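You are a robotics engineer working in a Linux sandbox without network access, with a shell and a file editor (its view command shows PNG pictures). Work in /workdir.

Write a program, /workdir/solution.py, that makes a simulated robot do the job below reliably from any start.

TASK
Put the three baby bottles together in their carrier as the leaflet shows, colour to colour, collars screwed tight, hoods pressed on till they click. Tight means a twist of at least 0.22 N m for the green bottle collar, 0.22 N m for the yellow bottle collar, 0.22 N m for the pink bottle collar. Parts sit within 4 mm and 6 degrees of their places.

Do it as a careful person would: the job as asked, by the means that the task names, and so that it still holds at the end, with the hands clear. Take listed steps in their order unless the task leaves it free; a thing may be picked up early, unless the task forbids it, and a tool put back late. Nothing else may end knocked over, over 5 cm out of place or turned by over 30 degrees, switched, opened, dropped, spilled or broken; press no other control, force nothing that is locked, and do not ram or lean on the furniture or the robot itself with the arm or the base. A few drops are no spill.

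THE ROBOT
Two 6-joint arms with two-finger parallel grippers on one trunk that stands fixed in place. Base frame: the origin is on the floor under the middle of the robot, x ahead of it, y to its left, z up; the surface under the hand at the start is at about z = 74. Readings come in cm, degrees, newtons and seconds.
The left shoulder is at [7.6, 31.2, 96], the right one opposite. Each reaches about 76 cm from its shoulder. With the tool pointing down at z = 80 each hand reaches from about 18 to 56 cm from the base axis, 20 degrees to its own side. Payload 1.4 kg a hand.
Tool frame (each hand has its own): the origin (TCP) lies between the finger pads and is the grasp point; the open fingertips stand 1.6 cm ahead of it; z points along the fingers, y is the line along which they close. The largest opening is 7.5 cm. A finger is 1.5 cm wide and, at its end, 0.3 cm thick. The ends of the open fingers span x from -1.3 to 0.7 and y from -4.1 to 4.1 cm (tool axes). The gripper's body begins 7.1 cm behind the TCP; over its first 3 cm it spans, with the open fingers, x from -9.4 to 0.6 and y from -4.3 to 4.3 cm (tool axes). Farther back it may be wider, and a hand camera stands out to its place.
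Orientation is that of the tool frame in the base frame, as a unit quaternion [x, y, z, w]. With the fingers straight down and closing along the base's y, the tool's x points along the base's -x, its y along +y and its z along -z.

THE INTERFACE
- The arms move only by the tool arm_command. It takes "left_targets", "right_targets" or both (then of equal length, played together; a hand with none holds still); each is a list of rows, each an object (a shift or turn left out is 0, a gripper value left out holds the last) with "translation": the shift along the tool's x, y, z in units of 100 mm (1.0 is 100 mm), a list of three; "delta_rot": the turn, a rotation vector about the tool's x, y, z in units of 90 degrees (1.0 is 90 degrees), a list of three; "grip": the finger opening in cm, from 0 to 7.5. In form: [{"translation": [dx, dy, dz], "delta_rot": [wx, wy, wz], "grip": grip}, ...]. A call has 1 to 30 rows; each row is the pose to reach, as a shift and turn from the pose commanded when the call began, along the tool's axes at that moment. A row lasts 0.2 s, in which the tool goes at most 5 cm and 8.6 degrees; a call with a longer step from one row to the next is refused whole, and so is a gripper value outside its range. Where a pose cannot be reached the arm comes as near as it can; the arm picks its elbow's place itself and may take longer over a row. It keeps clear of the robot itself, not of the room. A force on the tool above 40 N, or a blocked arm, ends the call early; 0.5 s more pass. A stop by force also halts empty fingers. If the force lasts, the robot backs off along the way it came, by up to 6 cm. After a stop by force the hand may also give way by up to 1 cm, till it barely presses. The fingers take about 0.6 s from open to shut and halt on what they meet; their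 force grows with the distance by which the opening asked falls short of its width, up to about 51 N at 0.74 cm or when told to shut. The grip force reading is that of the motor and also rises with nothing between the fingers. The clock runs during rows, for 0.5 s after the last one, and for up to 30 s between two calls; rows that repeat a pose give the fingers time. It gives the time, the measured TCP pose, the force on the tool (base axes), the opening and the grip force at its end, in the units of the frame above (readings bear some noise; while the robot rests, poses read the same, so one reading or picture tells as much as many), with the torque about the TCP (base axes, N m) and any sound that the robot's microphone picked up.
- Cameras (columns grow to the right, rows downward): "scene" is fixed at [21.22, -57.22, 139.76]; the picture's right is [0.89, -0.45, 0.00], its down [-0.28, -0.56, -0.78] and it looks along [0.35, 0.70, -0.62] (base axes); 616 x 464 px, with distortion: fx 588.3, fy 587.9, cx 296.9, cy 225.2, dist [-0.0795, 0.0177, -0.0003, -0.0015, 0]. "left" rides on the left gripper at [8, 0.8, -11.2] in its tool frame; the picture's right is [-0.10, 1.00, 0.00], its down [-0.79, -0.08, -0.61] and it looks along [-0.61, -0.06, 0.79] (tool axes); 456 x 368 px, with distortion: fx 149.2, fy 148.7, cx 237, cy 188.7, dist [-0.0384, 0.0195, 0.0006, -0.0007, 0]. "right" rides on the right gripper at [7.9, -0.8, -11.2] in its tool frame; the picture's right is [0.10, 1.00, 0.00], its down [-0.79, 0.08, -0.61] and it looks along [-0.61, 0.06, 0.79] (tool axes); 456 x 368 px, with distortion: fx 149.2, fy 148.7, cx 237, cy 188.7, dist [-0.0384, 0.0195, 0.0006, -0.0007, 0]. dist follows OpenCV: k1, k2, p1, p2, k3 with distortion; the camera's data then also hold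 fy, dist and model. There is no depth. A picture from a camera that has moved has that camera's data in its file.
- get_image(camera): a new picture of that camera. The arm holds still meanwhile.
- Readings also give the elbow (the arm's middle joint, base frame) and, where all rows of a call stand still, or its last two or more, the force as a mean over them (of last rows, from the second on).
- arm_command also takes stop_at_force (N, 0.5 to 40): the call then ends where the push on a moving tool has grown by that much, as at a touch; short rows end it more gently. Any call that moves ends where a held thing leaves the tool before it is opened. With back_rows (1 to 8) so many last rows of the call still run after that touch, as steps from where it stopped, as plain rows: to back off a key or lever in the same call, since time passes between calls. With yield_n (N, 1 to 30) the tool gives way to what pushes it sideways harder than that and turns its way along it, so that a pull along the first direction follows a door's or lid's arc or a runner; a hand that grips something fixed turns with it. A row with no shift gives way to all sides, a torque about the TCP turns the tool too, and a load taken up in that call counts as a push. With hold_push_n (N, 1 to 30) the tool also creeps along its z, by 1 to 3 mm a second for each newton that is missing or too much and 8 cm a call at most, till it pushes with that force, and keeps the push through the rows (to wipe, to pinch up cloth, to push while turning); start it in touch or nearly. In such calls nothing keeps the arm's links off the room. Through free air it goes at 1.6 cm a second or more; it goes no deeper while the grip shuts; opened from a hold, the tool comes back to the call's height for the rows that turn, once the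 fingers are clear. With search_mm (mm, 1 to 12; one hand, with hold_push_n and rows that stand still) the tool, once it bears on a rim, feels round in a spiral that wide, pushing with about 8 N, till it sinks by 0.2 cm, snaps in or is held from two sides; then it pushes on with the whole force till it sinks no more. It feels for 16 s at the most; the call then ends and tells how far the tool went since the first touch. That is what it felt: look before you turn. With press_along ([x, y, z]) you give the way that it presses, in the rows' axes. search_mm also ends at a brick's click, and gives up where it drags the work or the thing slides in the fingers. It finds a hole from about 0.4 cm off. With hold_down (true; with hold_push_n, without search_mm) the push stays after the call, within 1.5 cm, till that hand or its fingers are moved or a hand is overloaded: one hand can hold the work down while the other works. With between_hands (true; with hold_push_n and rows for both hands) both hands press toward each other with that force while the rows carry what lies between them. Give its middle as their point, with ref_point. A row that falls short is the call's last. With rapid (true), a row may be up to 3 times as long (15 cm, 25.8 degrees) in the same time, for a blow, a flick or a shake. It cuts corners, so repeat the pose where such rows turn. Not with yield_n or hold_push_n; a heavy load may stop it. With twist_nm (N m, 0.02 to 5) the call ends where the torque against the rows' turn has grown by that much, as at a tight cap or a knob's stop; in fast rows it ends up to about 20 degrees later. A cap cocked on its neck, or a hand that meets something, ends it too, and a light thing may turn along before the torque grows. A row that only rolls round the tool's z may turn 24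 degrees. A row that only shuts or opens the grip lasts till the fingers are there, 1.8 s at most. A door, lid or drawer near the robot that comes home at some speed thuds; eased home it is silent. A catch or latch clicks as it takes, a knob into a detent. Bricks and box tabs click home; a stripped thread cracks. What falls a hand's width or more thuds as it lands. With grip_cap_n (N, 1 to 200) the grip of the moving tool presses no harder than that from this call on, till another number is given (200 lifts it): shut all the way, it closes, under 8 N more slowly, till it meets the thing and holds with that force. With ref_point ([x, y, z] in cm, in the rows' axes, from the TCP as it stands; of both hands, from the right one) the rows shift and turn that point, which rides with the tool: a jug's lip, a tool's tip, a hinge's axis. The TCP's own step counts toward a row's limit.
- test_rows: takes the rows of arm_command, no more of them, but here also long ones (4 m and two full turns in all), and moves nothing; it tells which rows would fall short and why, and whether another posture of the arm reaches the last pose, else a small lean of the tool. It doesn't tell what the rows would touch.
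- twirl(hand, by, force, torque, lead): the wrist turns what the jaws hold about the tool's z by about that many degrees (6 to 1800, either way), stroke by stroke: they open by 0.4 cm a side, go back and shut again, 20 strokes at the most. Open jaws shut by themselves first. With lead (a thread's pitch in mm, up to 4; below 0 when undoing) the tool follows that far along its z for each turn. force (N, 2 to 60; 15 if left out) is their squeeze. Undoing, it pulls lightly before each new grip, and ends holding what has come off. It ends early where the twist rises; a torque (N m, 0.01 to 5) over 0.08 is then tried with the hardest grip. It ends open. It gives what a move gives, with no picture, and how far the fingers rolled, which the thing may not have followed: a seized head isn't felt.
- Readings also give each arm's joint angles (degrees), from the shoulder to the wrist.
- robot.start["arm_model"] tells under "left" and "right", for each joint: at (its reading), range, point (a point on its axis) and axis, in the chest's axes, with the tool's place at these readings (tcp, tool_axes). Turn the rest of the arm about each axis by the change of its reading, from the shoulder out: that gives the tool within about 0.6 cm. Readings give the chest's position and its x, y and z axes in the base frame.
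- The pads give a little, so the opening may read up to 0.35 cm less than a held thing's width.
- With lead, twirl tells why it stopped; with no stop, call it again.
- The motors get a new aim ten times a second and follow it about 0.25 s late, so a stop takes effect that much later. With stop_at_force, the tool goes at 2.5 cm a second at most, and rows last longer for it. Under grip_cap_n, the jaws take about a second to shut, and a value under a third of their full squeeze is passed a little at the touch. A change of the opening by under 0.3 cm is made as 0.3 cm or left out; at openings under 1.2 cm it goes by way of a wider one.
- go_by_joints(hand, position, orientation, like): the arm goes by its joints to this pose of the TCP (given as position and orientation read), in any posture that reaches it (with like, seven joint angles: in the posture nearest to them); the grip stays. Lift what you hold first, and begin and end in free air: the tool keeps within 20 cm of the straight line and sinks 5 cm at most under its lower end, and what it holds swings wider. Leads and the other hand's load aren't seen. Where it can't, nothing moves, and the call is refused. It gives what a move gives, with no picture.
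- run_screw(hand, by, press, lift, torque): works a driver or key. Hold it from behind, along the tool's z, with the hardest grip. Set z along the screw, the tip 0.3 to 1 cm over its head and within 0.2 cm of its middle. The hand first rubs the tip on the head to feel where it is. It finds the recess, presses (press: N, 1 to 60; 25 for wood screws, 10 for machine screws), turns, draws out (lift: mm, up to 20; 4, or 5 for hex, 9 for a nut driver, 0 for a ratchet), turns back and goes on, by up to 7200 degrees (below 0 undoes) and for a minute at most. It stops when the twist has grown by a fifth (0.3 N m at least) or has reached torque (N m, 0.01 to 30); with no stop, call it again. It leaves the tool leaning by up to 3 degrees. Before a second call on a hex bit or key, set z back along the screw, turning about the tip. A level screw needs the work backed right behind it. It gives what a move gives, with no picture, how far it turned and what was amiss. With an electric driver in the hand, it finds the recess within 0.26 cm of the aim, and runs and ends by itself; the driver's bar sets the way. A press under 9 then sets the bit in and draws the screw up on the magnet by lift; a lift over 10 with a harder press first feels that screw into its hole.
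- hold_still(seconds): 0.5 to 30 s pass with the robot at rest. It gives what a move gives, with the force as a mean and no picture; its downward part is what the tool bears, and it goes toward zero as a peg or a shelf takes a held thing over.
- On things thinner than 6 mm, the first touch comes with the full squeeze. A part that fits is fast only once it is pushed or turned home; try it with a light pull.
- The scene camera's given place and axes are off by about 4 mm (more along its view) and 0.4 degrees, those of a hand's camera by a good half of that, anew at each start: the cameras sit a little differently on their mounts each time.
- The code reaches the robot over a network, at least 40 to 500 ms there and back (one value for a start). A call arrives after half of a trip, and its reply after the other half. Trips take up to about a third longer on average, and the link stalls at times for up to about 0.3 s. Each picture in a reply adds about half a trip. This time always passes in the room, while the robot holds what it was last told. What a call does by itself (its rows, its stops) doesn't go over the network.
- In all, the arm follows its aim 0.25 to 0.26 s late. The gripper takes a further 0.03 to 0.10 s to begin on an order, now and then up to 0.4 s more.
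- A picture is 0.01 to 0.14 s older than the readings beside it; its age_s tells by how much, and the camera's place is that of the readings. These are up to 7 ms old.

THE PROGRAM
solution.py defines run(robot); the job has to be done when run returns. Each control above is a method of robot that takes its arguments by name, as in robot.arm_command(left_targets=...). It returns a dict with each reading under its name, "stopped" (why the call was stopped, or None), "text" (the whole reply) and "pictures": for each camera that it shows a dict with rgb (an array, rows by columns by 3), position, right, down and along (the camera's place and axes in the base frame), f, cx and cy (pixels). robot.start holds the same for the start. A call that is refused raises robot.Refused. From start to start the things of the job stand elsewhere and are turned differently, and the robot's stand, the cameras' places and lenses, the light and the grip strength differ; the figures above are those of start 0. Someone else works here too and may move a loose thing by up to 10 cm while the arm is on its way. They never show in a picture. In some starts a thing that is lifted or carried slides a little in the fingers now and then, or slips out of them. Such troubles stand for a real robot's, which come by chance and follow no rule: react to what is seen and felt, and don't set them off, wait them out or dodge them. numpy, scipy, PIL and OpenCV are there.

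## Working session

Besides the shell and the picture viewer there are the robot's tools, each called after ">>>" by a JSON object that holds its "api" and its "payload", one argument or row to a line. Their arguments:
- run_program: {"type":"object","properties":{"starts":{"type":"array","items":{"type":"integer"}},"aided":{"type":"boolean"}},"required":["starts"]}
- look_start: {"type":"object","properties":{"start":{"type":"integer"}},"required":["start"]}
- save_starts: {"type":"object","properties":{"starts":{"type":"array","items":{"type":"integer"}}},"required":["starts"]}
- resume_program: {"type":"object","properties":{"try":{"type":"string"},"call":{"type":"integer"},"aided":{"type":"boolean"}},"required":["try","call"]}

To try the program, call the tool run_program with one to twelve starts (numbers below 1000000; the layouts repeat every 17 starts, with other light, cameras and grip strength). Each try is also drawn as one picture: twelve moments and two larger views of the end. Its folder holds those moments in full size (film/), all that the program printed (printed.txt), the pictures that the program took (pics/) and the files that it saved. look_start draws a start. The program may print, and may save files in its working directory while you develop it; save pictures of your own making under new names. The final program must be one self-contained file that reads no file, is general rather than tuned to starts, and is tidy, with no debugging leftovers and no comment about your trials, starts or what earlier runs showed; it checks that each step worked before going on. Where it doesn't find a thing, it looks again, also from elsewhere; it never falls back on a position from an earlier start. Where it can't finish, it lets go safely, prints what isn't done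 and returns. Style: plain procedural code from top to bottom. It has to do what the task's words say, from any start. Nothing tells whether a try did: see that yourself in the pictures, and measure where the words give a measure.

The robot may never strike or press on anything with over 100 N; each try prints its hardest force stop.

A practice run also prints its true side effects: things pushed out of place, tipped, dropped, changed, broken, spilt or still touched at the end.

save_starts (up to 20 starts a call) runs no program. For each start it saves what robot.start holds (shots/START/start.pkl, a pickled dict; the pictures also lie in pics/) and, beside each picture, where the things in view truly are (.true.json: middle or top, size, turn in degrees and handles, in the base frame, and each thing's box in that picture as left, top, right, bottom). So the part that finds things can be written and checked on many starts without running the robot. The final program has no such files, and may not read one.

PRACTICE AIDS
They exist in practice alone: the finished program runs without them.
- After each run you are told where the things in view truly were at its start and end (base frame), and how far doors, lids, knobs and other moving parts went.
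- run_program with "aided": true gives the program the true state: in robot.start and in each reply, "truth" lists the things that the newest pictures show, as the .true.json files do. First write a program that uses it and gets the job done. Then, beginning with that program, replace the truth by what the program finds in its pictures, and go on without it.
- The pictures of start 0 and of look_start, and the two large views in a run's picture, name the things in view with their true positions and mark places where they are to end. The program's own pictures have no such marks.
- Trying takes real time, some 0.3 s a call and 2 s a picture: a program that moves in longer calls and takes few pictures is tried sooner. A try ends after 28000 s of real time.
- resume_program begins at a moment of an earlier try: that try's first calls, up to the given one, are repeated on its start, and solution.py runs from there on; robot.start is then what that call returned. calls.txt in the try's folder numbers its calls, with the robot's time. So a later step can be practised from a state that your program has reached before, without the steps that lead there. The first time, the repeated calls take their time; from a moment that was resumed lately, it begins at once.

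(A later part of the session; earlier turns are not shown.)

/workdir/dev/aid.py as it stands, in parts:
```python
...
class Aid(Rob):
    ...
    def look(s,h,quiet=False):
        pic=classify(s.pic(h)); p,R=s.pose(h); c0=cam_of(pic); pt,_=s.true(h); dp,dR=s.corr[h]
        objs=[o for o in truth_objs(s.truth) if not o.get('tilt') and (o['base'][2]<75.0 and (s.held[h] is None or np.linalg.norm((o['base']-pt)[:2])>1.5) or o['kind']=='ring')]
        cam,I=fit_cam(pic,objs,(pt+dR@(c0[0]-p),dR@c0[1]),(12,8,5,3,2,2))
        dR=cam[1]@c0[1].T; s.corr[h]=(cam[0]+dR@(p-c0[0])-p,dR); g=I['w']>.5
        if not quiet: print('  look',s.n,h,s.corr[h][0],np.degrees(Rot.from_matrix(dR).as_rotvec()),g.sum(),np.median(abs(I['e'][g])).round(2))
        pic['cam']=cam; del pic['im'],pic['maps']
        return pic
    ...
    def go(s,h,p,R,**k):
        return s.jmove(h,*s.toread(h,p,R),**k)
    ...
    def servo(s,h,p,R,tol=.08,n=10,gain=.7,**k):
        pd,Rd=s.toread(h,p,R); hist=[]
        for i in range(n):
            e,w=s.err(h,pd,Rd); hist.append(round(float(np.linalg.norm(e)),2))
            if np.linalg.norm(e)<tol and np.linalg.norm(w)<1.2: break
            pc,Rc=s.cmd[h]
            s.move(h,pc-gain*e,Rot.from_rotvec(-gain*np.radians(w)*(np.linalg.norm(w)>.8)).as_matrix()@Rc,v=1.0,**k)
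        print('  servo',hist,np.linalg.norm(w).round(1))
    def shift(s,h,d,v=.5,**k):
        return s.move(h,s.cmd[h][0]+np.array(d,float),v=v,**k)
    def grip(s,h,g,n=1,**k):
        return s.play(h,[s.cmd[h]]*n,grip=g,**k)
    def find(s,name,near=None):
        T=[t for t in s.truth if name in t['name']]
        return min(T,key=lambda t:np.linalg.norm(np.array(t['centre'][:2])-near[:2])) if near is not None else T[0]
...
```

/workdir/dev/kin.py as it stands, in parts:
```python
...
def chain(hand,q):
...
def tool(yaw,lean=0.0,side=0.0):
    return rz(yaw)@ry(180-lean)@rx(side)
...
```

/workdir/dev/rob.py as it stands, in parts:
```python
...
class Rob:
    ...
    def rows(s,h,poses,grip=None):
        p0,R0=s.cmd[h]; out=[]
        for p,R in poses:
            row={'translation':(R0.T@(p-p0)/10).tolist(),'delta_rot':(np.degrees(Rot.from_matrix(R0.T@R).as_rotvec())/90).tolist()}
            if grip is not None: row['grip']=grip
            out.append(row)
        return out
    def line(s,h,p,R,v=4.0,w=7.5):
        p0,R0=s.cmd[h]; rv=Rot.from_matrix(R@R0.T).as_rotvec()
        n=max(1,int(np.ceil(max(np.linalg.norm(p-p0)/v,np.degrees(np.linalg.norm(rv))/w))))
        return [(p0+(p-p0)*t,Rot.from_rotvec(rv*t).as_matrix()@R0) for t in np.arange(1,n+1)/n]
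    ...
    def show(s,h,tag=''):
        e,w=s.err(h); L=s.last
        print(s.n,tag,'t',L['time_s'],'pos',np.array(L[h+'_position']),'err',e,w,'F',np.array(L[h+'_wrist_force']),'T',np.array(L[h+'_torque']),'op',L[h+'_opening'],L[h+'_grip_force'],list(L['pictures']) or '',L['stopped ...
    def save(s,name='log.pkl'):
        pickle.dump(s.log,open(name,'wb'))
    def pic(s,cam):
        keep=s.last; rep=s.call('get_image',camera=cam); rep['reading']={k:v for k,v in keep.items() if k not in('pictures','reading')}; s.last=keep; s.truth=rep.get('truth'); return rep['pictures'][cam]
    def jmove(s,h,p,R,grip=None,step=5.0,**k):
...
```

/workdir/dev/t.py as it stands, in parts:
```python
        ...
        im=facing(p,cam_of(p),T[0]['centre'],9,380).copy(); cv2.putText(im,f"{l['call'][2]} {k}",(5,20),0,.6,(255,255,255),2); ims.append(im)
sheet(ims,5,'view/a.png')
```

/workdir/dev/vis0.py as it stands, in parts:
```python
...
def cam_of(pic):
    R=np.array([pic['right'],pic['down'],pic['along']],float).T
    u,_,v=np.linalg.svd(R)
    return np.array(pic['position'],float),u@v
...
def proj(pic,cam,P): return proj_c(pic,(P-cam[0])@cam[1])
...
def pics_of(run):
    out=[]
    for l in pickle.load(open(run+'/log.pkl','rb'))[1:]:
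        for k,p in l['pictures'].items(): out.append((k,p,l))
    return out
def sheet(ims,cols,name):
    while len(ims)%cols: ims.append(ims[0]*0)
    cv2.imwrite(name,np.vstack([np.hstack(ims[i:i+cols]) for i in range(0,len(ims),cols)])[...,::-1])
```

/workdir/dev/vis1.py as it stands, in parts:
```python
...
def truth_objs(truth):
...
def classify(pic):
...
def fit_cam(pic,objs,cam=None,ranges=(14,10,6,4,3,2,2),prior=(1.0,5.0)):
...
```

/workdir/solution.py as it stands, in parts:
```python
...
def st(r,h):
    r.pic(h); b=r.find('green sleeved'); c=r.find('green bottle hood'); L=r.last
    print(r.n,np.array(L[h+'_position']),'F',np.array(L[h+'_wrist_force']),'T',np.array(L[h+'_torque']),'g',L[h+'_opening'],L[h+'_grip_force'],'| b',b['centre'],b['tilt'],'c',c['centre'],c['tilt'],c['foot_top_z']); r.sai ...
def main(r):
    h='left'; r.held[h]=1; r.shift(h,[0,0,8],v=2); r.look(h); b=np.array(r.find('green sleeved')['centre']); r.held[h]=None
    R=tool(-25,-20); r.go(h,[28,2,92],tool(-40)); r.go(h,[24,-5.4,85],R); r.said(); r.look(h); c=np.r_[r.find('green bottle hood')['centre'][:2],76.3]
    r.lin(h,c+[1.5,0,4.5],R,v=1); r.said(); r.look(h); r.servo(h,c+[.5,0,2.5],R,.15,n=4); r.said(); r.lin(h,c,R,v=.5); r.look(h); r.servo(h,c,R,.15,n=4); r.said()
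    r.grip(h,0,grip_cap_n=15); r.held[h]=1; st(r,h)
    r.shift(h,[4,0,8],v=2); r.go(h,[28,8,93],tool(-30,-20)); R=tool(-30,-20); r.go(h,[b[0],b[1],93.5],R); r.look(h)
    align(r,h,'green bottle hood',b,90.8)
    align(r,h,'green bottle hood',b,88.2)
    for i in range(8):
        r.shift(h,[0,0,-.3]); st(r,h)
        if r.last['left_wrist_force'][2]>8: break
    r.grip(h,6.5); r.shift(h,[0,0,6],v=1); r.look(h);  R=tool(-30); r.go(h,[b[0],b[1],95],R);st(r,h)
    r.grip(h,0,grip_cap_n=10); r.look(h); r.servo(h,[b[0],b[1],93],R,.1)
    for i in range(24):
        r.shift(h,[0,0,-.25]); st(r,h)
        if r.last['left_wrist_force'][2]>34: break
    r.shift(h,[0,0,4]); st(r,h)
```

```bash
cd /workdir; cat runs/025_start4/printed.txt | grep -v "^   > \['stops so far: 1, the hardest at 42 N'\]" | cut -c1-220; tail -2 runs/025_start4/calls.txt
```

```text
  look 2 left [ 0.58 -0.18 -0.54] [ 1.5   1.92 -1.84] 346 0.36
  look 5 left [ 1.41  0.62 -0.5 ] [ 2.42  0.33 -2.5 ] 378 0.24
  look 7 left [ 1.23  0.87 -0.38] [ 2.92  0.56 -1.93] 328 0.23
  servo [2.71, 0.85, 0.2, 0.1] 0.2
  look 12 left [ 1.37  0.84 -0.34] [ 2.67  0.45 -1.69] 271 0.32
  servo [0.45, 0.15, 0.09] 0.5
16 [18.59 -6.3  76.52] F [-0.5  2.4  1.4] T [-0.08 -0.03 -0.04] g 4.26 11.9 | b [38.5, 20.5, 80.3] 0 c [20.0, -5.4, 76.0] 0 [74.0, 78.0]
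  look 20 left [ 0.83  0.27 -0.18] [ 1.91  1.43 -1.51] 314 0.28
  align [ 7.4 10.5 -0.2] 2
  align [3.6 4.9 0.1] 3
  align [2.1 2.9 0.3] 3
  align [1.2 1.4 0.3] 3
  align [0.7 0.7 0.2] 3
  align [0.1 0.2 0.3] 4
  align [ 0.   0.2 -2.3] 4
  align [ 0.8 -0.3 -0.5] 3
  align [0. 0. 0.] 3
39 [37.79 20.58 90.26] F [-1.1  0.2  1.7] T [-0.05  0.03  0.04] g 4.4 16.0 | b [38.5, 20.5, 80.3] 0 c [38.5, 20.5, 90.2] 3 [88.1, 92.4]
41 [37.74 20.56 89.9 ] F [ 0.  -0.6  1.2] T [-0.02  0.08  0.04] g 4.4 15.7 | b [38.5, 20.5, 80.3] 0 c [38.5, 20.6, 89.9] 3 [87.7, 92.0]
43 [37.67 20.61 89.65] F [-0.7  0.   1.6] T [0.   0.05 0.06] g 4.4 15.8 | b [38.5, 20.5, 80.3] 0 c [38.4, 20.6, 89.6] 3 [87.5, 91.8]
45 [37.7  20.59 89.44] F [-0.4  0.   2.5] T [-0.02  0.04  0.04] g 4.4 16.2 | b [38.5, 20.5, 80.3] 0 c [38.4, 20.6, 89.4] 3 [87.3, 91.6]
47 [37.83 20.56 89.13] F [-0.4  0.8  2.1] T [-0.06  0.06  0.08] g 4.4 15.6 | b [38.5, 20.5, 80.3] 0 c [38.5, 20.5, 89.1] 3 [87.0, 91.3]
49 [37.64 20.79 89.02] F [ 0.  -0.4  5.4] T [-0.02 -0.06  0.02] g 4.4 16.5 | b [38.5, 20.6, 80.3] 1 c [38.4, 20.8, 89.1] 2 [86.9, 91.2]
51 [37.49 20.88 88.96] F [-2.6 -0.2  7.8] T [-0.01 -0.08  0.05] g 4.4 16.7 | b [38.4, 20.6, 80.4] 2 c [38.2, 20.9, 89.0] 2 [86.9, 91.2]
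53 [37.33 20.95 88.92] F [ 0.3 -1.  10. ] T [ 0.01 -0.09  0.02] g 4.4 15.5 | b [38.3, 20.7, 80.4] 3 c [37.9, 21.0, 89.1] 3 [86.9, 91.2]
  look 56 left [ 0.62 -0.03 -0.13] [ 1.27  2.25 -2.  ] 350 0.28
Traceback (most recent call last):
  File "solution.py", line 7, in run
    try: main(r)
         ~~~~^^^
  File "solution.py", line 23, in main
    r.grip(h,6.5); r.shift(h,[0,0,6],v=1); r.look(h);  R=tool(-30); r.go(h,[b[0],b[1],95],R);st(r,h)
                                                                    ~~~~^^^^^^^^^^^^^^^^^^^^
  File "/workdir/dev/aid.py", line 20, in go
    return s.jmove(h,*s.toread(h,p,R),**k)
           ~~~~~~~^^^^^^^^^^^^^^^^^^^^^^^^
  File "/workdir/dev/rob.py", line 48, in jmove
    P=[fk(h,q0+(q1-q0)*i/n) for i in range(n+1)]
                ~~^~~
TypeError: unsupported operand type(s) for -: 'float' and 'NoneType'
413 482.0 s arm_command
414 482.1 s get_image
```

```bash
cd /workdir; python3 - <<'E'
s=open('solution.py').read()
s=s[:s.index("    h='left'; r.held")]+"""    h='left'; r.held[h]=1; r.look(h); b=np.array(r.find('green sleeved')['centre']); R=tool(-30); r.go(h,[b[0],b[1],95],R);st(r,h)
    r.grip(h,0,grip_cap_n=10); r.look(h); r.servo(h,[b[0],b[1],93],R,.1)
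    for i in range(24):
        r.shift(h,[0.03,-.02,-.25]); st(r,h)
        if r.last['left_wrist_force'][2]>34: break
    r.shift(h,[0,0,4]); st(r,h)
"""
open('solution.py','w').write(s)
E
```

```text
(no output)
```

>>> {"api": "resume_program", "payload": {
  "try": "025_start4",
  "call": 413,
  "aided": true
}}

```text
start 4: the program ran to its end; ended at 504 s after 36 calls; force stops 0; side effects: none; picture: runs/026_start4/film.png
truly, at the start (base frame, cm): bottle carrier middle [38.3, 11.3, 75.9], turned -89.0 degrees; green sleeved bottle middle [27.0, 13.0, 79.6], turned -83.0 degrees; vent tube middle [29.8, 36.9, 79.3], turned -64.0 degrees; teat middle [40.3, -8.2, 76.1], turned 87.0 degrees; yellow sleeved bottle middle [26.1, 25.5, 79.6], turned -51.0 degrees; vent tube middle [35.7, 39.7, 79.3], turned -64.0 degrees; teat middle [47.7, -1.9, 76.1], turned 100.0 degrees; pink sleeved bottle middle [47.9, 20.6, 79.6], turned 73.0 degrees; vent tube middle [41.5, 42.5, 79.3], turned -64.0 degrees; teat middle [30.4, 4.2, 76.1], turned -15.0 degrees; green bottle collar middle [42.1, -20.8, 75.3], turned 89.0 degrees; green bottle hood middle [20.0, -5.4, 76.0], turned -134.0 degrees; yellow bottle collar middle [36.7, -33.7, 75.3], turned -71.0 degrees; yellow bottle hood middle [29.8, -8.7, 76.0], turned 160.0 degrees; pink bottle collar middle [56.4, -30.8, 75.3], turned -25.0 degrees; pink bottle hood middle [19.5, -15.7, 76.0], turned 61.0 degrees
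truly, at the end (base frame, cm): bottle carrier middle [38.7, 12.5, 75.9], turned -88.0 degrees; green sleeved bottle middle [38.4, 20.5, 80.3], turned 136.0 degrees; teat middle [40.3, -8.2, 76.1], turned 87.0 degrees; yellow sleeved bottle middle [26.1, 25.5, 79.6], turned -51.0 degrees; vent tube middle [35.7, 39.7, 79.3], turned -64.0 degrees; teat middle [47.7, -1.9, 76.1], turned 100.0 degrees; pink sleeved bottle middle [47.9, 20.6, 79.6], turned 73.0 degrees; vent tube middle [41.5, 42.5, 79.3], turned -64.0 degrees; green bottle collar middle [38.4, 20.5, 86.2], turned 109.0 degrees; green bottle hood middle [38.4, 20.5, 88.9], turned -142.0 degrees; yellow bottle collar middle [36.7, -33.7, 75.3], turned -71.0 degrees; yellow bottle hood middle [29.8, -8.7, 76.0], turned 160.0 degrees; pink bottle collar middle [56.4, -30.8, 75.3], turned -25.0 degrees; pink bottle hood middle [19.5, -15.7, 76.0], turned 61.0 degrees; drying stand middle [35.7, 39.7, 76.5], turned -64.0 degrees; bottle leaflet middle [65.0, 7.6, 87.3], turned -86.0 degrees
T [0.04 0.01 0.  ] g 0.0 31.2 | b [38.5, 20.5, 80.3] 0 c [38.4, 20.5, 89.0] 0 [87.0, 91.0]
   > ['stops so far: 1, the hardest at 42 N']
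12 [38.   20.34 92.77] F [ 2.5 -1.3  1.8] T [0.06 0.02 0.01] g 0.0 30.7 | b [38.5, 20.5, 80.3] 0 c [38.4, 20.5, 89.0] 0 [87.0, 91.0]
   > ['stops so far: 1, the hardest at 42 N']
14 [38.01 20.42 92.57] F [ 1.7 -1.   3. ] T [0.08 0.05 0.02] g 0.0 31.0 | b [38.5, 20.5, 80.3] 0 c [38.4, 20.5, 89.0] 0 [87.0, 91.0]
   > ['stops so far: 1, the hardest at 42 N']
16 [37.93 20.32 92.52] F [ 2.5 -0.2  5. ] T [0.02 0.08 0.  ] g 0.0 31.2 | b [38.5, 20.5, 80.3] 0 c [38.4, 20.5, 89.0] 0 [87.0, 91.0]
   > ['stops so far: 1, the hardest at 42 N']
18 [37.85 20.35 92.44] F [ 5.1 -0.4 11.3] T [0.06 0.09 0.01] g 0.0 31.1 | b [38.4, 20.5, 80.3] 0 c [38.3, 20.5, 89.0] 1 [86.9, 91.0]
   > ['stops so far: 1, the hardest at 42 N']
20 [37.85 20.39 92.37] F [ 3.  -1.  13.1] T [ 0.05  0.04 -0.02] g 0.0 31.3 | b [38.4, 20.5, 80.3] 0 c [38.3, 20.6, 88.9] 1 [86.9, 91.0]
   > ['stops so far: 1, the hardest at 42 N']
22 [37.9  20.49 92.32] F [-3.7  0.7 13.3] T [ 0.08  0.02 -0.01] g 0.0 31.1 | b [38.4, 20.5, 80.3] 0 c [38.4, 20.6, 88.9] 1 [86.9, 91.0]
   > ['stops so far: 1, the hardest at 42 N']
24 [37.85 20.49 92.24] F [ 2.7 -1.  20.7] T [0.14 0.11 0.  ] g 0.0 30.9 | b [38.4, 20.5, 80.3] 1 c [38.3, 20.6, 88.9] 1 [86.9, 90.9]
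   > ['heard: snap', 'stops so far: 1, the hardest at 42 N']
26 [37.83 20.47 92.21] F [ 1.8 -1.4 22.2] T [ 0.14  0.17 -0.02] g 0.0 31.6 | b [38.4, 20.5, 80.3] 1 c [38.3, 20.6, 88.9] 1 [86.9, 90.9]
   > ['stops so far: 1, the hardest at 42 N']
28 [37.66 20.46 92.02] F [ 1.5 -0.8 26.2] T [0.14 0.16 0.  ] g 0.0 31.0 | b [38.4, 20.5, 80.3] 1 c [38.3, 20.6, 88.9] 1 [86.9, 90.9]
   > ['stops so far: 1, the hardest at 42 N']
30 [37.64 20.4  91.92] F [ 2.1 -1.6 29.7] T [ 0.06  0.17 -0.01] g 0.0 31.0 | b [38.4, 20.5, 80.3] 0 c [38.3, 20.6, 88.9] 1 [86.9, 90.9]
   > ['stops so far: 1, the hardest at 42 N']
32 [37.61 20.49 91.68] F [ 2.9 -1.  32.3] T [ 0.08  0.21 -0.02] g 0.0 31.4 | b [38.4, 20.5, 80.3] 0 c [38.3, 20.6, 88.9] 1 [86.9, 90.9]
   > ['stops so far: 1, the hardest at 42 N']
34 [37.57 20.46 91.64] F [ 4.3 -1.6 36.4] T [ 0.12  0.2  -0.01] g 0.0 31.0 | b [38.4, 20.6, 80.3] 1 c [38.3, 20.6, 88.9] 1 [86.9, 90.9]
   > ['stops so far: 1, the hardest at 42 N']
36 [38.68 20.14 94.06] F [-1.   0.  -2.7] T [ 0.05 -0.02  0.02] g 0.0 31.0 | b [38.4, 20.5, 80.3] 0 c [38.4, 20.5, 88.9] 0 [86.9, 90.9]
   > ['stops so far: 1, the hardest at 42 N']
```

```bash
cd /workdir; cat runs/026_start4/printed.txt | grep -v "^   > \['stops so far: 1, the hardest at 42 N'\]" | cut -c1-220; tail -2 runs/026_start4/calls.txt
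```

```text
  look 1 left [ 0.63 -0.02 -0.13] [ 1.26  2.24 -2.  ] 348 0.29
3 [36.92 20.95 95.65] F [ 4.7 -2.1  1.2] T [0.06 0.02 0.  ] g 6.5 0.0 | b [38.5, 20.5, 80.3] 0 c [38.4, 20.5, 89.0] 0 [87.0, 91.0]
  look 5 left [ 0.52  0.07 -0.21] [ 1.76  2.65 -1.75] 444 0.34
  servo [2.49, 0.81, 0.25, 0.04] 0.3
10 [37.96 20.4  93.02] F [ 4.1 -1.   1.5] T [0.04 0.01 0.  ] g 0.0 31.2 | b [38.5, 20.5, 80.3] 0 c [38.4, 20.5, 89.0] 0 [87.0, 91.0]
12 [38.   20.34 92.77] F [ 2.5 -1.3  1.8] T [0.06 0.02 0.01] g 0.0 30.7 | b [38.5, 20.5, 80.3] 0 c [38.4, 20.5, 89.0] 0 [87.0, 91.0]
14 [38.01 20.42 92.57] F [ 1.7 -1.   3. ] T [0.08 0.05 0.02] g 0.0 31.0 | b [38.5, 20.5, 80.3] 0 c [38.4, 20.5, 89.0] 0 [87.0, 91.0]
16 [37.93 20.32 92.52] F [ 2.5 -0.2  5. ] T [0.02 0.08 0.  ] g 0.0 31.2 | b [38.5, 20.5, 80.3] 0 c [38.4, 20.5, 89.0] 0 [87.0, 91.0]
18 [37.85 20.35 92.44] F [ 5.1 -0.4 11.3] T [0.06 0.09 0.01] g 0.0 31.1 | b [38.4, 20.5, 80.3] 0 c [38.3, 20.5, 89.0] 1 [86.9, 91.0]
20 [37.85 20.39 92.37] F [ 3.  -1.  13.1] T [ 0.05  0.04 -0.02] g 0.0 31.3 | b [38.4, 20.5, 80.3] 0 c [38.3, 20.6, 88.9] 1 [86.9, 91.0]
22 [37.9  20.49 92.32] F [-3.7  0.7 13.3] T [ 0.08  0.02 -0.01] g 0.0 31.1 | b [38.4, 20.5, 80.3] 0 c [38.4, 20.6, 88.9] 1 [86.9, 91.0]
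24 [37.85 20.49 92.24] F [ 2.7 -1.  20.7] T [0.14 0.11 0.  ] g 0.0 30.9 | b [38.4, 20.5, 80.3] 1 c [38.3, 20.6, 88.9] 1 [86.9, 90.9]
   > ['heard: snap', 'stops so far: 1, the hardest at 42 N']
26 [37.83 20.47 92.21] F [ 1.8 -1.4 22.2] T [ 0.14  0.17 -0.02] g 0.0 31.6 | b [38.4, 20.5, 80.3] 1 c [38.3, 20.6, 88.9] 1 [86.9, 90.9]
28 [37.66 20.46 92.02] F [ 1.5 -0.8 26.2] T [0.14 0.16 0.  ] g 0.0 31.0 | b [38.4, 20.5, 80.3] 1 c [38.3, 20.6, 88.9] 1 [86.9, 90.9]
30 [37.64 20.4  91.92] F [ 2.1 -1.6 29.7] T [ 0.06  0.17 -0.01] g 0.0 31.0 | b [38.4, 20.5, 80.3] 0 c [38.3, 20.6, 88.9] 1 [86.9, 90.9]
32 [37.61 20.49 91.68] F [ 2.9 -1.  32.3] T [ 0.08  0.21 -0.02] g 0.0 31.4 | b [38.4, 20.5, 80.3] 0 c [38.3, 20.6, 88.9] 1 [86.9, 90.9]
34 [37.57 20.46 91.64] F [ 4.3 -1.6 36.4] T [ 0.12  0.2  -0.01] g 0.0 31.0 | b [38.4, 20.6, 80.3] 1 c [38.3, 20.6, 88.9] 1 [86.9, 90.9]
36 [38.68 20.14 94.06] F [-1.   0.  -2.7] T [ 0.05 -0.02  0.02] g 0.0 31.0 | b [38.4, 20.5, 80.3] 0 c [38.4, 20.5, 88.9] 0 [86.9, 90.9]
448 504.1 s arm_command
449 504.2 s get_image
```

```bash
cd /workdir/dev; cat cal.py cal2.py; python3 cal2.py | tail -32 | cut -c1-170
```

```text
import sys,time; sys.path.insert(0,'dev')
from vis1 import *
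np.set_printoptions(precision=2,suppress=True,linewidth=200)
out={}
for st in (7,11,8):
    objs=truth_objs(all_truth(st))
    for k,p,l in pics_of(f'runs/007_start{st}'):
        if k=='scene': continue
        classify(p); c0=cam_of(p); cam,I=fit_cam(p,objs,None,(18,14,10,6,4,3,2,2)); g=I['w']>.5
        rd=l['reading']; q=np.delete(rd[k+'_joint angles'],2); qc=ik(k,*rd['cmd'][k])
        out.setdefault((st,k),[]).append(dict(q=q,qc=qc,c0=c0,cam=cam,cov=I['cov'],mad=np.median(abs(I['e'][g])),n=g.sum(),p=np.array(rd[k+'_position']),R=Rot.from_quat(rd[k+'_orientation']).as_matrix()))
pickle.dump(out,open('dev/cal.pkl','wb'))
import sys,time; sys.path.insert(0,'dev')
from vis1 import *
np.set_printoptions(precision=2,suppress=True,linewidth=200)
D=pickle.load(open('dev/cal.pkl','rb'))
def feats(h,d,prev,model):
    p,R,pts,ax=chain(h,d['q']); J=np.vstack([np.cross(ax,p-pts).T,ax.T*57.3])/57.3
    cols=[]
    if 'off' in model: cols+=list(J.T)
    if 'tool' in model: cols+=[np.r_[R[:,i],0,0,0] for i in range(3)]+[np.r_[0,0,0,R[:,i]] for i in range(3)]
    if 'base' in model: cols+=list(np.eye(6))
    com=p-R@[3.5,0,11]; g=np.array([0,0,-1.])
    tau=np.array([np.cross(com-pts[j],g)@ax[j] for j in range(6)]); tau[1]+=1.2*np.cross(pts[3]-pts[1],g)@ax[1]+1.2*np.cross(pts[2]-pts[1],g)@ax[1]; tau[2]+=1.2*np.cross(pts[3]-pts[2],g)@ax[2]
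    if 'flex' in model: cols+=[J[:,j]*tau[j]/(50 if j<3 else 5) for j in (1,2,3,4)]
    if 'dir' in model: cols+=list((J*np.sign(d['q']-prev)).T)
    if 'rotonly' in model: cols+=[np.r_[0,0,0,ax[j]] for j in (0,1,4)]
    if 'rflex' in model: cols+=[np.r_[0,0,0,ax[j]]*tau[j]/(50 if j<3 else 5) for j in (1,2,3,4)]
    if 'sin' in model: cols+=[J[:,j]*f(np.radians(d['q'][j])) for j in range(6) for f in (np.sin,np.cos)]
    return np.array(cols).T
for model in ['off','tool','off tool','off tool flex','off tool flex dir','off tool rotonly','off tool rotonly rflex','off tool rotonly rflex flex','off tool rotonly rflex flex dir','off tool base flex dir sin']:
    res=[];xs=[]
    for key,L in D.items():
        h=key[1];A=[];b=[];prev=L[0]['q']
        for d in L:
            dR=d['cam'][1]@d['c0'][1].T; w=np.degrees(Rot.from_matrix(dR).as_rotvec()); dp=d['cam'][0]+dR@(d['p']-d['c0'][0])-d['p']
            if d['mad']<.55 and d['n']>250: A.append(feats(h,d,prev,model)); b.append(np.r_[dp,w])
            prev=d['q']
        W=np.array([1/.05]*3+[1/.15]*3); A=np.array(A);b=np.array(b); Aw=(A*W[:,None]).reshape(-1,A.shape[2]); bw=(b*W).ravel()
        x=np.linalg.solve(Aw.T@Aw+np.eye(A.shape[2])/2**2,Aw.T@bw); res.append((b-A@x).std(0)); xs.append(x)
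        if model=='off': print(key,len(b),'mean',b.mean(0),'std',b.std(0))
    print(model.ljust(36),np.mean(res,0))
    if model in('off tool rotonly rflex flex dir',): print(np.array(xs).round(1))Traceback (most recent call last):
  File "/workdir/dev/cal2.py", line 4, in <module>
    D=pickle.load(open('dev/cal.pkl','rb'))
                  ~~~~^^^^^^^^^^^^^^^^^^^^
FileNotFoundError: [Errno 2] No such file or directory: 'dev/cal.pkl'
```

```bash
cd /workdir; cat > solution.py <<'E'
import sys, os
sys.path.insert(0,'/workdir/dev')
import numpy as np
from aid import *
def run(robot):
    r=Aid(robot)
    r.jmove('left',[20,50,98],tool(40))
    c=cam_of(robot.start['pictures']['scene']); P=np.array([36,-12,92.])
    d=P-c[0]; az=np.degrees(np.arctan2(d[1],d[0])); print(c[0],az)
    for yaw,g in ((az-90,7.5),(az-90,0),(az,7.5),(az,0),(az-45,5.5)):
        r.jmove('right',P,tool(yaw),grip=g); r.grip('right',g,3); r.show('right'); r.pic('scene'); r.pic('right')
    r.save()
E
```

```text
(no output)
```

>>> {"api": "run_program", "payload": {
  "starts": [11],
  "aided": true
}}

```text
start 11: the program ran to its end; ended at 20 s after 21 calls; force stops 0; side effects: none; picture: runs/027_start11/film.png
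truly, at the start (base frame, cm): bottle carrier middle [48.0, 10.0, 75.9], turned -90.0 degrees; green sleeved bottle middle [34.3, 28.9, 79.6], turned 122.0 degrees; vent tube middle [41.8, 44.6, 79.3], turned -98.0 degrees; teat middle [47.5, -7.9, 76.1], turned 147.0 degrees; yellow sleeved bottle middle [58.3, 17.3, 79.6], turned 59.0 degrees; vent tube middle [48.3, 43.7, 79.3], turned -98.0 degrees; teat middle [37.6, 16.9, 76.1], turned 48.0 degrees; pink sleeved bottle middle [37.8, 2.9, 79.6], turned 119.0 degrees; vent tube middle [54.7, 42.8, 79.3], turned -98.0 degrees; teat middle [29.9, -18.1, 76.1], turned 139.0 degrees; green bottle collar middle [30.7, -32.9, 75.3], turned -167.0 degrees; green bottle hood middle [37.1, -24.1, 76.0], turned -99.0 degrees; yellow bottle collar middle [36.5, -7.3, 75.3], turned -148.0 degrees; yellow bottle hood middle [57.8, 3.5, 76.0], turned -152.0 degrees; pink bottle collar middle [56.3, -10.8, 75.3], turned -127.0 degrees; pink bottle hood middle [51.0, -19.4, 76.0], turned 164.0 degrees
truly, at the end (base frame, cm): bottle carrier middle [48.0, 10.0, 75.9], turned -90.0 degrees; green sleeved bottle middle [34.3, 28.9, 79.6], turned 122.0 degrees; vent tube middle [41.8, 44.6, 79.3], turned -98.0 degrees; teat middle [47.5, -7.9, 76.1], turned 147.0 degrees; yellow sleeved bottle middle [58.3, 17.3, 79.6], turned 59.0 degrees; vent tube middle [48.3, 43.7, 79.3], turned -98.0 degrees; teat middle [37.6, 16.9, 76.1], turned 48.0 degrees; pink sleeved bottle middle [37.8, 2.9, 79.6], turned 119.0 degrees; vent tube middle [54.7, 42.8, 79.3], turned -98.0 degrees; teat middle [29.9, -18.1, 76.1], turned 139.0 degrees; green bottle collar middle [30.7, -32.9, 75.3], turned -167.0 degrees; green bottle hood middle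 [37.1, -24.1, 76.0], turned -99.0 degrees; yellow bottle collar middle [36.5, -7.3, 75.3], turned -148.0 degrees; yellow bottle hood middle [57.8, 3.5, 76.0], turned -152.0 degrees; pink bottle collar middle [56.3, -10.8, 75.3], turned -127.0 degrees; pink bottle hood middle [51.0, -19.4, 76.0], turned 164.0 degrees
[ 25.64 -68.17 141.8 ] 79.5498036765576
3  t 5.5 pos [ 35.62 -12.32  91.97] err [-0.38 -0.32 -0.03] [-0.33  0.15  0.47] F [-6.3 -1.8 -1.4] T [-0.03  0.03  0.03] op 7.5 0.1  
7  t 8.4 pos [ 35.68 -12.27  92.02] err [-0.32 -0.27  0.02] [-0.24 -0.09  0.47] F [-3.  -1.7 -0.1] T [-0.05  0.03  0.03] op 0.0 35.9  
11  t 13.1 pos [ 35.96 -12.11  91.93] err [-0.04 -0.11 -0.07] [-0.32  0.03 -0.42] F [-0.1 -1.2 -1. ] T [-0.04 -0.05 -0.04] op 7.5 0.0  
15  t 16.0 pos [ 35.92 -12.15  91.89] err [-0.08 -0.15 -0.11] [-0.4   0.12 -0.42] F [-0.4 -1.4 -2.3] T [-0.05 -0.01 -0.01] op 0.0 40.5  
19  t 19.6 pos [ 36.13 -11.98  91.99] err [ 0.13  0.02 -0.01] [ 0.09 -0.69  0.83] F [-4.1 -2.1 -1.6] T [-0.06 -0.09  0.04] op 5.55 0.1
```

```bash
cd /workdir; python3 dev/cal2.py | tail -22 | cut -c1-200; cat > dev/handv.py <<'E'
import sys; sys.path.insert(0,'/workdir/dev')
from vis1 import *
ims=[]
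for k,p,l in pics_of('runs/027_start11'):
    if k!='scene': continue
    rd=l['reading']; P=np.array(rd['right_position']); R=Rot.from_quat(rd['right_orientation']).as_matrix(); cam=cam_of(p); n=len(ims)
    # rectify on a plane of the tool
    g=(np.arange(600)-300)/20.
    if n<2: X=np.stack(np.broadcast_arrays(-g[None,:],-(3.8 if n==0 else 0)*np.sign(R[:,1]@(P-cam[0]))+0*g[:,None],g[:,None]-11),-1)
    else: X=np.stack(np.broadcast_arrays(0*g[None,:],g[None,:],g[:,None]-11),-1)
    uv=proj(p,cam,P+X@R.T).astype(np.float32); im=cv2.remap(p['rgb'],uv[...,0],uv[...,1],cv2.INTER_CUBIC); im=(255*(im/255.)**.55).astype(np.uint8)
    for v in range(-15,16,5):
        cv2.line(im,(300+v*20,0),(300+v*20,600),(255,0,0),1); 
    for v in range(-25,5,5): cv2.line(im,(0,300+(v+11)*20),(600,300+(v+11)*20),(255,0,0),1); cv2.putText(im,str(v),(2,295+(v+11)*20),0,.5,(0,0,255))
    ims.append(im)
sheet(ims[:4],2,'view/a.png')
E
python3 dev/handv.py
```

```text
(7, 'left') 32 mean [-0.14 -0.11  0.13 -0.01 -2.22  2.59] std [0.16 0.19 0.11 0.64 0.44 0.19]
(7, 'right') 31 mean [-0.26 -0.12 -0.23  0.92 -0.2  -1.08] std [0.11 0.1  0.09 0.26 0.41 0.18]
(11, 'left') 32 mean [-0.14 -0.08 -0.3  -0.23 -1.61  0.53] std [0.13 0.13 0.1  0.28 0.33 0.43]
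(11, 'right') 32 mean [-0.16  0.19 -0.12  0.75 -0.79  0.07] std [0.13 0.13 0.09 0.24 0.41 0.45]
(8, 'left') 32 mean [ 0.07  0.36 -0.25  0.87  0.35  0.27] std [0.12 0.12 0.12 0.46 0.28 0.21]
(8, 'right') 32 mean [-0.13  0.06  0.05 -0.35 -1.52  4.54] std [0.21 0.12 0.09 0.19 0.34 0.18]
off                                  [0.11 0.15 0.14 0.32 0.24 0.27]
tool                                 [0.14 0.15 0.1  0.56 0.41 0.27]
off tool                             [0.1  0.14 0.12 0.31 0.24 0.27]
off tool flex                        [0.09 0.13 0.09 0.3  0.26 0.27]
off tool flex dir                    [0.08 0.13 0.08 0.26 0.23 0.16]
off tool rotonly                     [0.1  0.13 0.09 0.3  0.24 0.27]
off tool rotonly rflex               [0.09 0.12 0.08 0.27 0.21 0.27]
off tool rotonly rflex flex          [0.09 0.12 0.08 0.27 0.21 0.27]
off tool rotonly rflex flex dir      [0.08 0.12 0.07 0.23 0.18 0.16]
[[ 0.4 -2.1  2.5 -0.6  1.   1.2  0.1 -0.2  0.1  0.  -0.2 -1.2  0.7 -1.9  0.4  3.6 -0.1 -0.1 -0.  -0.1 -0.1 -0.1 -0.4 -1.   0.1 -0.  -0.   0.6 -4.3]
 [-0.4 -0.7  0.4 -0.  -1.3  0.1  0.1 -0.2  0.1 -0.   0.1  0.1  0.3 -0.   0.3  1.4 -0.  -0.   0.  -0.1 -0.  -0.1 -0.6  1.5  0.5  0.2 -2.6  0.2 -1.2]
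 [ 0.4 -2.  -1.2 -0.8  0.4 -0.2  0.2 -0.1  0.4  0.1  0.2  0.2  0.7  1.8  0.2  2.6 -0.1 -0.1  0.  -0.2 -0.2 -0.4 -1.3  0.8 -0.1 -1.1  0.3 -0.1 -2.6]
 [-0.1 -1.2 -1.8 -0.6 -1.3 -0.3  0.  -0.   0.2 -0.4  0.2 -0.3  0.3  2.3  0.3  1.7 -0.  -0.  -0.  -0.1 -0.2 -0.4 -0.5  2.1  1.2  0.1 -2.6 -0.5 -1.4]
 [-0.3  1.5 -2.2  1.2  0.3 -0.4 -0.1  0.1 -0.1 -0.  -0.1  0.4 -0.1  1.2  0.4 -0.8 -0.1 -0.1 -0.  -0.1 -0.1 -0.1 -0.8 -0.3  0.3  0.5 -1.2  0.   0.1]
 [ 0.  -3.6  1.1 -1.3 -1.2 -2.3  0.3 -0.2  0.4 -0.1  0.1 -2.3  1.  -0.   0.5  4.2 -0.1 -0.  -0.  -0.1 -0.  -0.  -0.   2.9  2.2 -0.7 -0.8  0.  -4.7]]
off tool base flex dir sin           [0.06 0.06 0.07 0.12 0.17 0.13]
```

View /workdir/view/a.png

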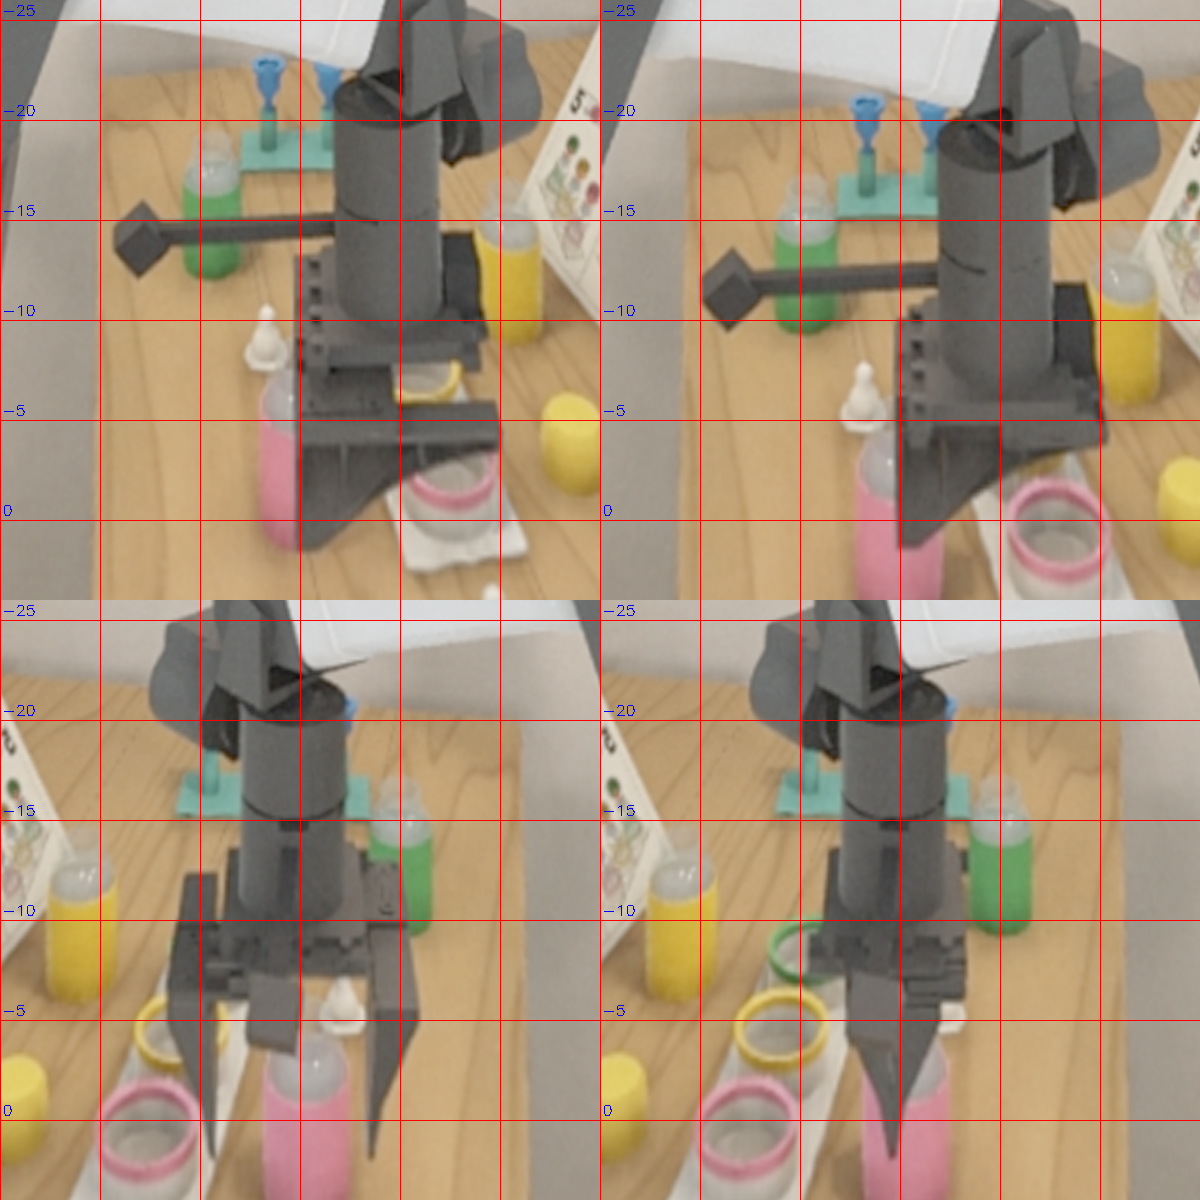

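```bash
cd /workdir; cat > dev/stiff.py <<'E'
import sys; sys.path.insert(0,'/workdir/dev')
from vis1 import *
np.set_printoptions(precision=3,suppress=True,linewidth=200)
h='left'; X=[[] for _ in range(6)]
FL=[]
for run in ['015','017','020','022','026','012']:
    L=pickle.load(open(f'runs/{run}_start4/log.pkl','rb')); prev=None; rows=[]
    for l in L[1:]:
        if l['call'][0]=='arm_command' and 'left_targets' in l['call'][1]:
            q=np.delete(l[h+'_joint angles'],2); qc=ik(h,*l['cmd'][h])
            if qc is None: continue
            qm=ik(h,np.array(l[h+'_position']),Rot.from_quat(l[h+'_orientation']).as_matrix())
            p,R,pts,ax=chain(h,qm); J=np.vstack([np.cross(ax,p-pts).T/100,ax.T]); tau=J.T@np.r_[l[h+'_wrist_force'],l[h+'_torque']]
            cur=(tau,qm-qc)
            if prev is not None and len(l['call'][1]['left_targets'])<4:
                for j in range(6): X[j].append((cur[0][j]-prev[0][j],cur[1][j]-prev[1][j]))
            prev=cur
        elif l['call'][0]=='get_image' and run in('017','020','022','026') and 'left' in l['pictures'] and prev is not None and l['reading']['left_position'][1]>15 and l['reading']['left_position'][2]<94:
            pic=classify(l['pictures']['left']); rd=l['reading']; P=np.array(rd['left_position']); c0=cam_of(pic)
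            objs=[o for o in truth_objs(l['truth']) if not o.get('tilt') and o['base'][2]<75]
            dR=Rot.from_rotvec(np.radians([1.8,2.3,-1.7])).as_matrix()
            cam,I=fit_cam(pic,objs,(P+[.5,.1,-.2]+dR@(c0[0]-P),dR@c0[1]),(10,6,4,3,2,2)); dR=cam[1]@c0[1].T
            rows.append((np.r_[cam[0]+dR@(P-c0[0])-P,np.degrees(Rot.from_matrix(dR).as_rotvec())],prev[0],J,rd['left_wrist_force'][2]))
    for a,b in zip(rows,rows[1:]): FL.append((b[0]-a[0],b[2]*np.array([100,100,100,57.3,57.3,57.3])[:,None]/57.3*(b[1]-a[1]),b[3]-a[3]))
    if run in('022','026'):
        for r in rows[::2]: print(run,r[3],r[0],r[1])
for j in range(6):
    x=np.array(X[j]); k=np.linalg.lstsq(x[:,1:],x[:,0],rcond=None)[0][0]; print(j,'Nm/deg',k,'deg/Nm',1/k,'res',(x[:,0]-k*x[:,1]).std(),x[:,0].std())
W=np.array([1/.05]*3+[1/.15]*3); A=np.vstack([f[1]*W[:,None] for f in FL]); b=np.concatenate([f[0]*W for f in FL]); x=np.linalg.lstsq(A,b,rcond=None)[0]; print('flex deg/Nm',x,np.sqrt(np.diag(np.linalg.inv(A.T@A))),(b-A@x).std(),b.std())
E
python3 dev/stiff.py
```

```text
022 0.2 [ 0.452  0.116 -0.241  1.651  2.626 -1.65 ] [ 0.037 -0.177 -1.292 -1.098 -0.034 -0.08 ]
022 2.3 [ 0.416 -0.01  -0.166  1.685  2.559 -1.776] [ 0.228 -0.635 -0.311  0.249 -0.155  0.028]
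022 2.2 [ 0.451  0.132 -0.136  1.648  2.588 -1.62 ] [-0.32  -0.612 -0.094  0.406  0.086 -0.035]
022 13.1 [ 0.434  0.063 -0.079  1.748  2.458 -1.611] [ 0.076 -4.155 -3.968 -0.529  0.06  -0.08 ]
022 19.6 [ 0.528  0.134 -0.063  1.699  2.522 -1.602] [-0.09  -6.08  -5.077 -0.059  0.178 -0.08 ]
022 23.3 [ 0.643  0.112  0.108  1.686  2.276 -1.546] [-0.042 -7.166 -5.547  0.336  0.2   -0.11 ]
022 30.3 [ 0.669  0.084  0.287  1.624  1.856 -1.608] [ 0.35  -9.314 -7.133  0.499  0.077 -0.013]
022 35.1 [ 0.688  0.014  0.597  1.514  1.389 -1.672] [  0.369 -10.823  -8.528   0.354   0.099  -0.014]
026 1.5 [ 0.423  0.077 -0.173  1.905  2.612 -1.741] [-0.074 -0.574 -1.473 -0.954  0.09  -0.047]
026 3.0 [ 0.428  0.047 -0.168  1.901  2.481 -1.75 ] [ 0.137 -0.936 -1.129 -0.308  0.003  0.022]
026 11.3 [ 0.501  0.201 -0.097  1.904  2.428 -1.559] [-0.375 -3.607 -3.777 -0.764  0.287 -0.079]
026 13.3 [ 0.445  0.089 -0.017  1.866  2.361 -1.752] [ 0.139 -3.98  -1.808  1.348  0.07   0.039]
026 22.2 [ 0.475  0.07   0.055  1.864  2.338 -1.672] [ 0.294 -6.808 -5.248  0.363  0.079 -0.002]
026 29.7 [ 0.66   0.135  0.349  1.734  1.71  -1.508] [ 0.315 -9.146 -6.971  0.511  0.02   0.018]
026 36.4 [ 0.725  0.069  0.637  1.547  1.306 -1.566] [  0.105 -11.247  -8.951   0.281   0.239  -0.034]
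0 Nm/deg -0.3888865117839265 deg/Nm -2.5714442895248086 res 0.27851568677448446 0.280582053504482
1 Nm/deg 2.6694547635535772 deg/Nm 0.37460833337696287 res 1.160358062058459 1.3197038011188191
2 Nm/deg 1.8019800287615035 deg/Nm 0.5549451070705248 res 1.5625001389837694 1.6676837585768014
3 Nm/deg -0.2951496463664736 deg/Nm -3.3881118012872236 res 0.9171282544423722 0.9292443895201207
4 Nm/deg 0.12440156759995005 deg/Nm 8.038483913770243 res 0.1330115473490065 0.1356360799049515
5 Nm/deg 0.05869066349427072 deg/Nm 17.038485177418693 res 0.08522667939073547 0.08986637254635951
flex deg/Nm [ 0.11   0.097 -0.029 -0.028  0.016  0.473] [0.032 0.006 0.006 0.014 0.091 0.143] 1.605623607914224 1.8246188357552129
```

```bash
cd /workdir; cat > dev/t.py <<'E'
import sys; sys.path.insert(0,'/workdir/dev')
from vis1 import *
np.set_printoptions(precision=2,suppress=True,linewidth=200)
h='left'
for run,a in (('022',13),('026',10),('025',43)):
    L=pickle.load(open(f'runs/{run}_start4/log.pkl','rb')); b=None
    for l in L[a:]:
        if l['call'][0]=='arm_command':
            qc=ik(h,*l['cmd'][h]); qm=ik(h,np.array(l[h+'_position']),Rot.from_quat(l[h+'_orientation']).as_matrix())
            if qc is None: continue
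            p,R,pts,ax=chain(h,qm); J=np.vstack([np.cross(ax,p-pts).T/100,ax.T]); tau=J.T@np.r_[l[h+'_wrist_force'],l[h+'_torque']]
            if b is None: b=(qm,qc)
            print(run,l[h+'_wrist_force'][2],'tau',tau[1:5],'dqm',(qm-b[0])[1:5],'dqc',(qc-b[1])[1:5],'lag',(qm-qc)[1:5])
E
python3 dev/t.py
```

```text
022 2.3 tau [-0.63 -0.31  0.25 -0.15] dqm [0. 0. 0. 0.] dqc [0. 0. 0. 0.] lag [ 0.42  2.38 -3.7  -2.1 ]
022 2.0 tau [-0.62 -0.63 -0.1   0.06] dqm [ 0.    0.62 -0.62  0.01] dqc [ 0.05  0.5  -0.55  0.  ] lag [ 0.37  2.5  -3.77 -2.09]
022 2.2 tau [-0.61 -0.09  0.41  0.09] dqm [ 0.03  1.16 -1.19  0.01] dqc [ 0.11  1.   -1.1   0.  ] lag [ 0.34  2.55 -3.78 -2.09]
022 7.9 tau [-2.56 -2.76 -0.64  0.07] dqm [ 0.03  1.6  -1.39  0.22] dqc [ 0.17  1.48 -1.65  0.  ] lag [ 0.29  2.5  -3.44 -1.88]
022 13.1 tau [-4.16 -3.97 -0.53  0.06] dqm [-0.04  2.03 -1.73  0.45] dqc [ 0.23  1.96 -2.2   0.  ] lag [ 0.15  2.45 -3.24 -1.65]
022 15.8 tau [-4.93 -4.22 -0.16  0.09] dqm [-0.27  2.51 -1.98  0.45] dqc [ 0.3   2.44 -2.74  0.  ] lag [-0.15  2.45 -2.94 -1.65]
022 19.6 tau [-6.08 -5.08 -0.06  0.18] dqm [-0.24  2.59 -2.09  0.45] dqc [ 0.38  2.91 -3.29  0.  ] lag [-0.2   2.06 -2.5  -1.65]
022 21.7 tau [-6.7  -5.11  0.36  0.17] dqm [-0.18  2.69 -2.15  0.45] dqc [ 0.46  3.37 -3.83  0.  ] lag [-0.21  1.71 -2.02 -1.65]
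022 23.3 tau [-7.17 -5.55  0.34  0.2 ] dqm [-0.38  3.23 -2.48  0.56] dqc [ 0.55  3.82 -4.37  0.  ] lag [-0.51  1.79 -1.8  -1.54]
022 26.8 tau [-8.23 -6.32  0.44  0.21] dqm [-0.39  3.47 -2.58  0.67] dqc [ 0.64  4.27 -4.91  0.  ] lag [-0.6   1.58 -1.37 -1.43]
022 30.3 tau [-9.31 -7.13  0.5   0.08] dqm [-0.3   3.69 -2.77  0.9 ] dqc [ 0.74  4.72 -5.45  0.  ] lag [-0.61  1.35 -1.02 -1.2 ]
022 30.8 tau [-9.41 -7.04  0.68  0.29] dqm [-0.15  4.1  -3.22  0.89] dqc [ 0.84  5.15 -5.99  0.  ] lag [-0.56  1.33 -0.93 -1.21]
022 35.1 tau [-10.82  -8.53   0.35   0.1 ] dqm [-0.12  4.22 -3.36  1.01] dqc [ 0.94  5.58 -6.53  0.  ] lag [-0.63  1.02 -0.54 -1.09]
022 -2.2 tau [0.69 1.19 0.56 0.04] dqm [-0.04 -1.41  1.04  0.85] dqc [-0.15 -2.07  2.22  0.  ] lag [ 0.53  3.05 -4.88 -1.25]
026 1.8 tau [-0.62 -1.13 -0.58 -0.02] dqm [0. 0. 0. 0.] dqc [0. 0. 0. 0.] lag [-0.34 -0.19  2.24 -0.08]
026 3.0 tau [-0.94 -1.13 -0.31  0.  ] dqm [ 0.03  0.41 -0.45 -0.12] dqc [ 0.16  0.35 -0.51  0.  ] lag [-0.47 -0.13  2.31 -0.2 ]
026 5.0 tau [-1.57 -1.7  -0.36  0.11] dqm [ 0.05  0.51 -0.46 -0.12] dqc [ 0.33  0.69 -1.02  0.  ] lag [-0.63 -0.37  2.81 -0.2 ]
026 11.3 tau [-3.61 -3.78 -0.76  0.29] dqm [ 0.01  0.77 -0.55  0.11] dqc [ 0.51  1.03 -1.53  0.  ] lag [-0.84 -0.45  3.23  0.02]
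026 13.1 tau [-4.16 -3.71 -0.32  0.1 ] dqm [ 0.01  0.93 -0.71  0.1 ] dqc [ 0.68  1.36 -2.04  0.01] lag [-1.01 -0.62  3.57  0.02]
026 13.3 tau [-3.98 -1.81  1.35  0.07] dqm [ 0.07  0.96 -0.8   0.1 ] dqc [ 0.87  1.68 -2.55  0.01] lag [-1.13 -0.91  3.99  0.01]
026 20.7 tau [-6.43 -5.19  0.08  0.2 ] dqm [ 0.11  1.11 -0.86  0.21] dqc [ 1.05  2.   -3.05  0.01] lag [-1.28 -1.08  4.43  0.12]
026 22.2 tau [-6.81 -5.25  0.36  0.08] dqm [ 0.1   1.2  -0.94  0.21] dqc [ 1.24  2.31 -3.56  0.01] lag [-1.49 -1.3   4.86  0.12]
026 26.2 tau [-8.01 -5.97  0.61  0.18] dqm [ 0.03  1.76 -1.21  0.08] dqc [ 1.44  2.62 -4.06  0.01] lag [-1.75 -1.05  5.09 -0.01]
026 29.7 tau [-9.15 -6.97  0.51  0.02] dqm [ 0.06  1.94 -1.43  0.08] dqc [ 1.64  2.92 -4.56  0.01] lag [-1.92 -1.17  5.37 -0.01]
026 32.3 tau [-9.92 -7.62  0.53  0.19] dqm [ 0.26  2.26 -1.7   0.18] dqc [ 1.84  3.22 -5.06  0.01] lag [-1.93 -1.15  5.6   0.09]
026 36.4 tau [-11.25  -8.95   0.28   0.24] dqm [ 0.11  2.54 -1.95  0.31] dqc [ 2.05  3.5  -5.56  0.01] lag [-2.28 -1.16  5.85  0.21]
026 -2.7 tau [ 0.88  0.85  0.15 -0.01] dqm [ 0.81 -4.12  2.86  0.15] dqc [ 0.49 -3.54  3.05  0.01] lag [-0.02 -0.77  2.05  0.05]
```

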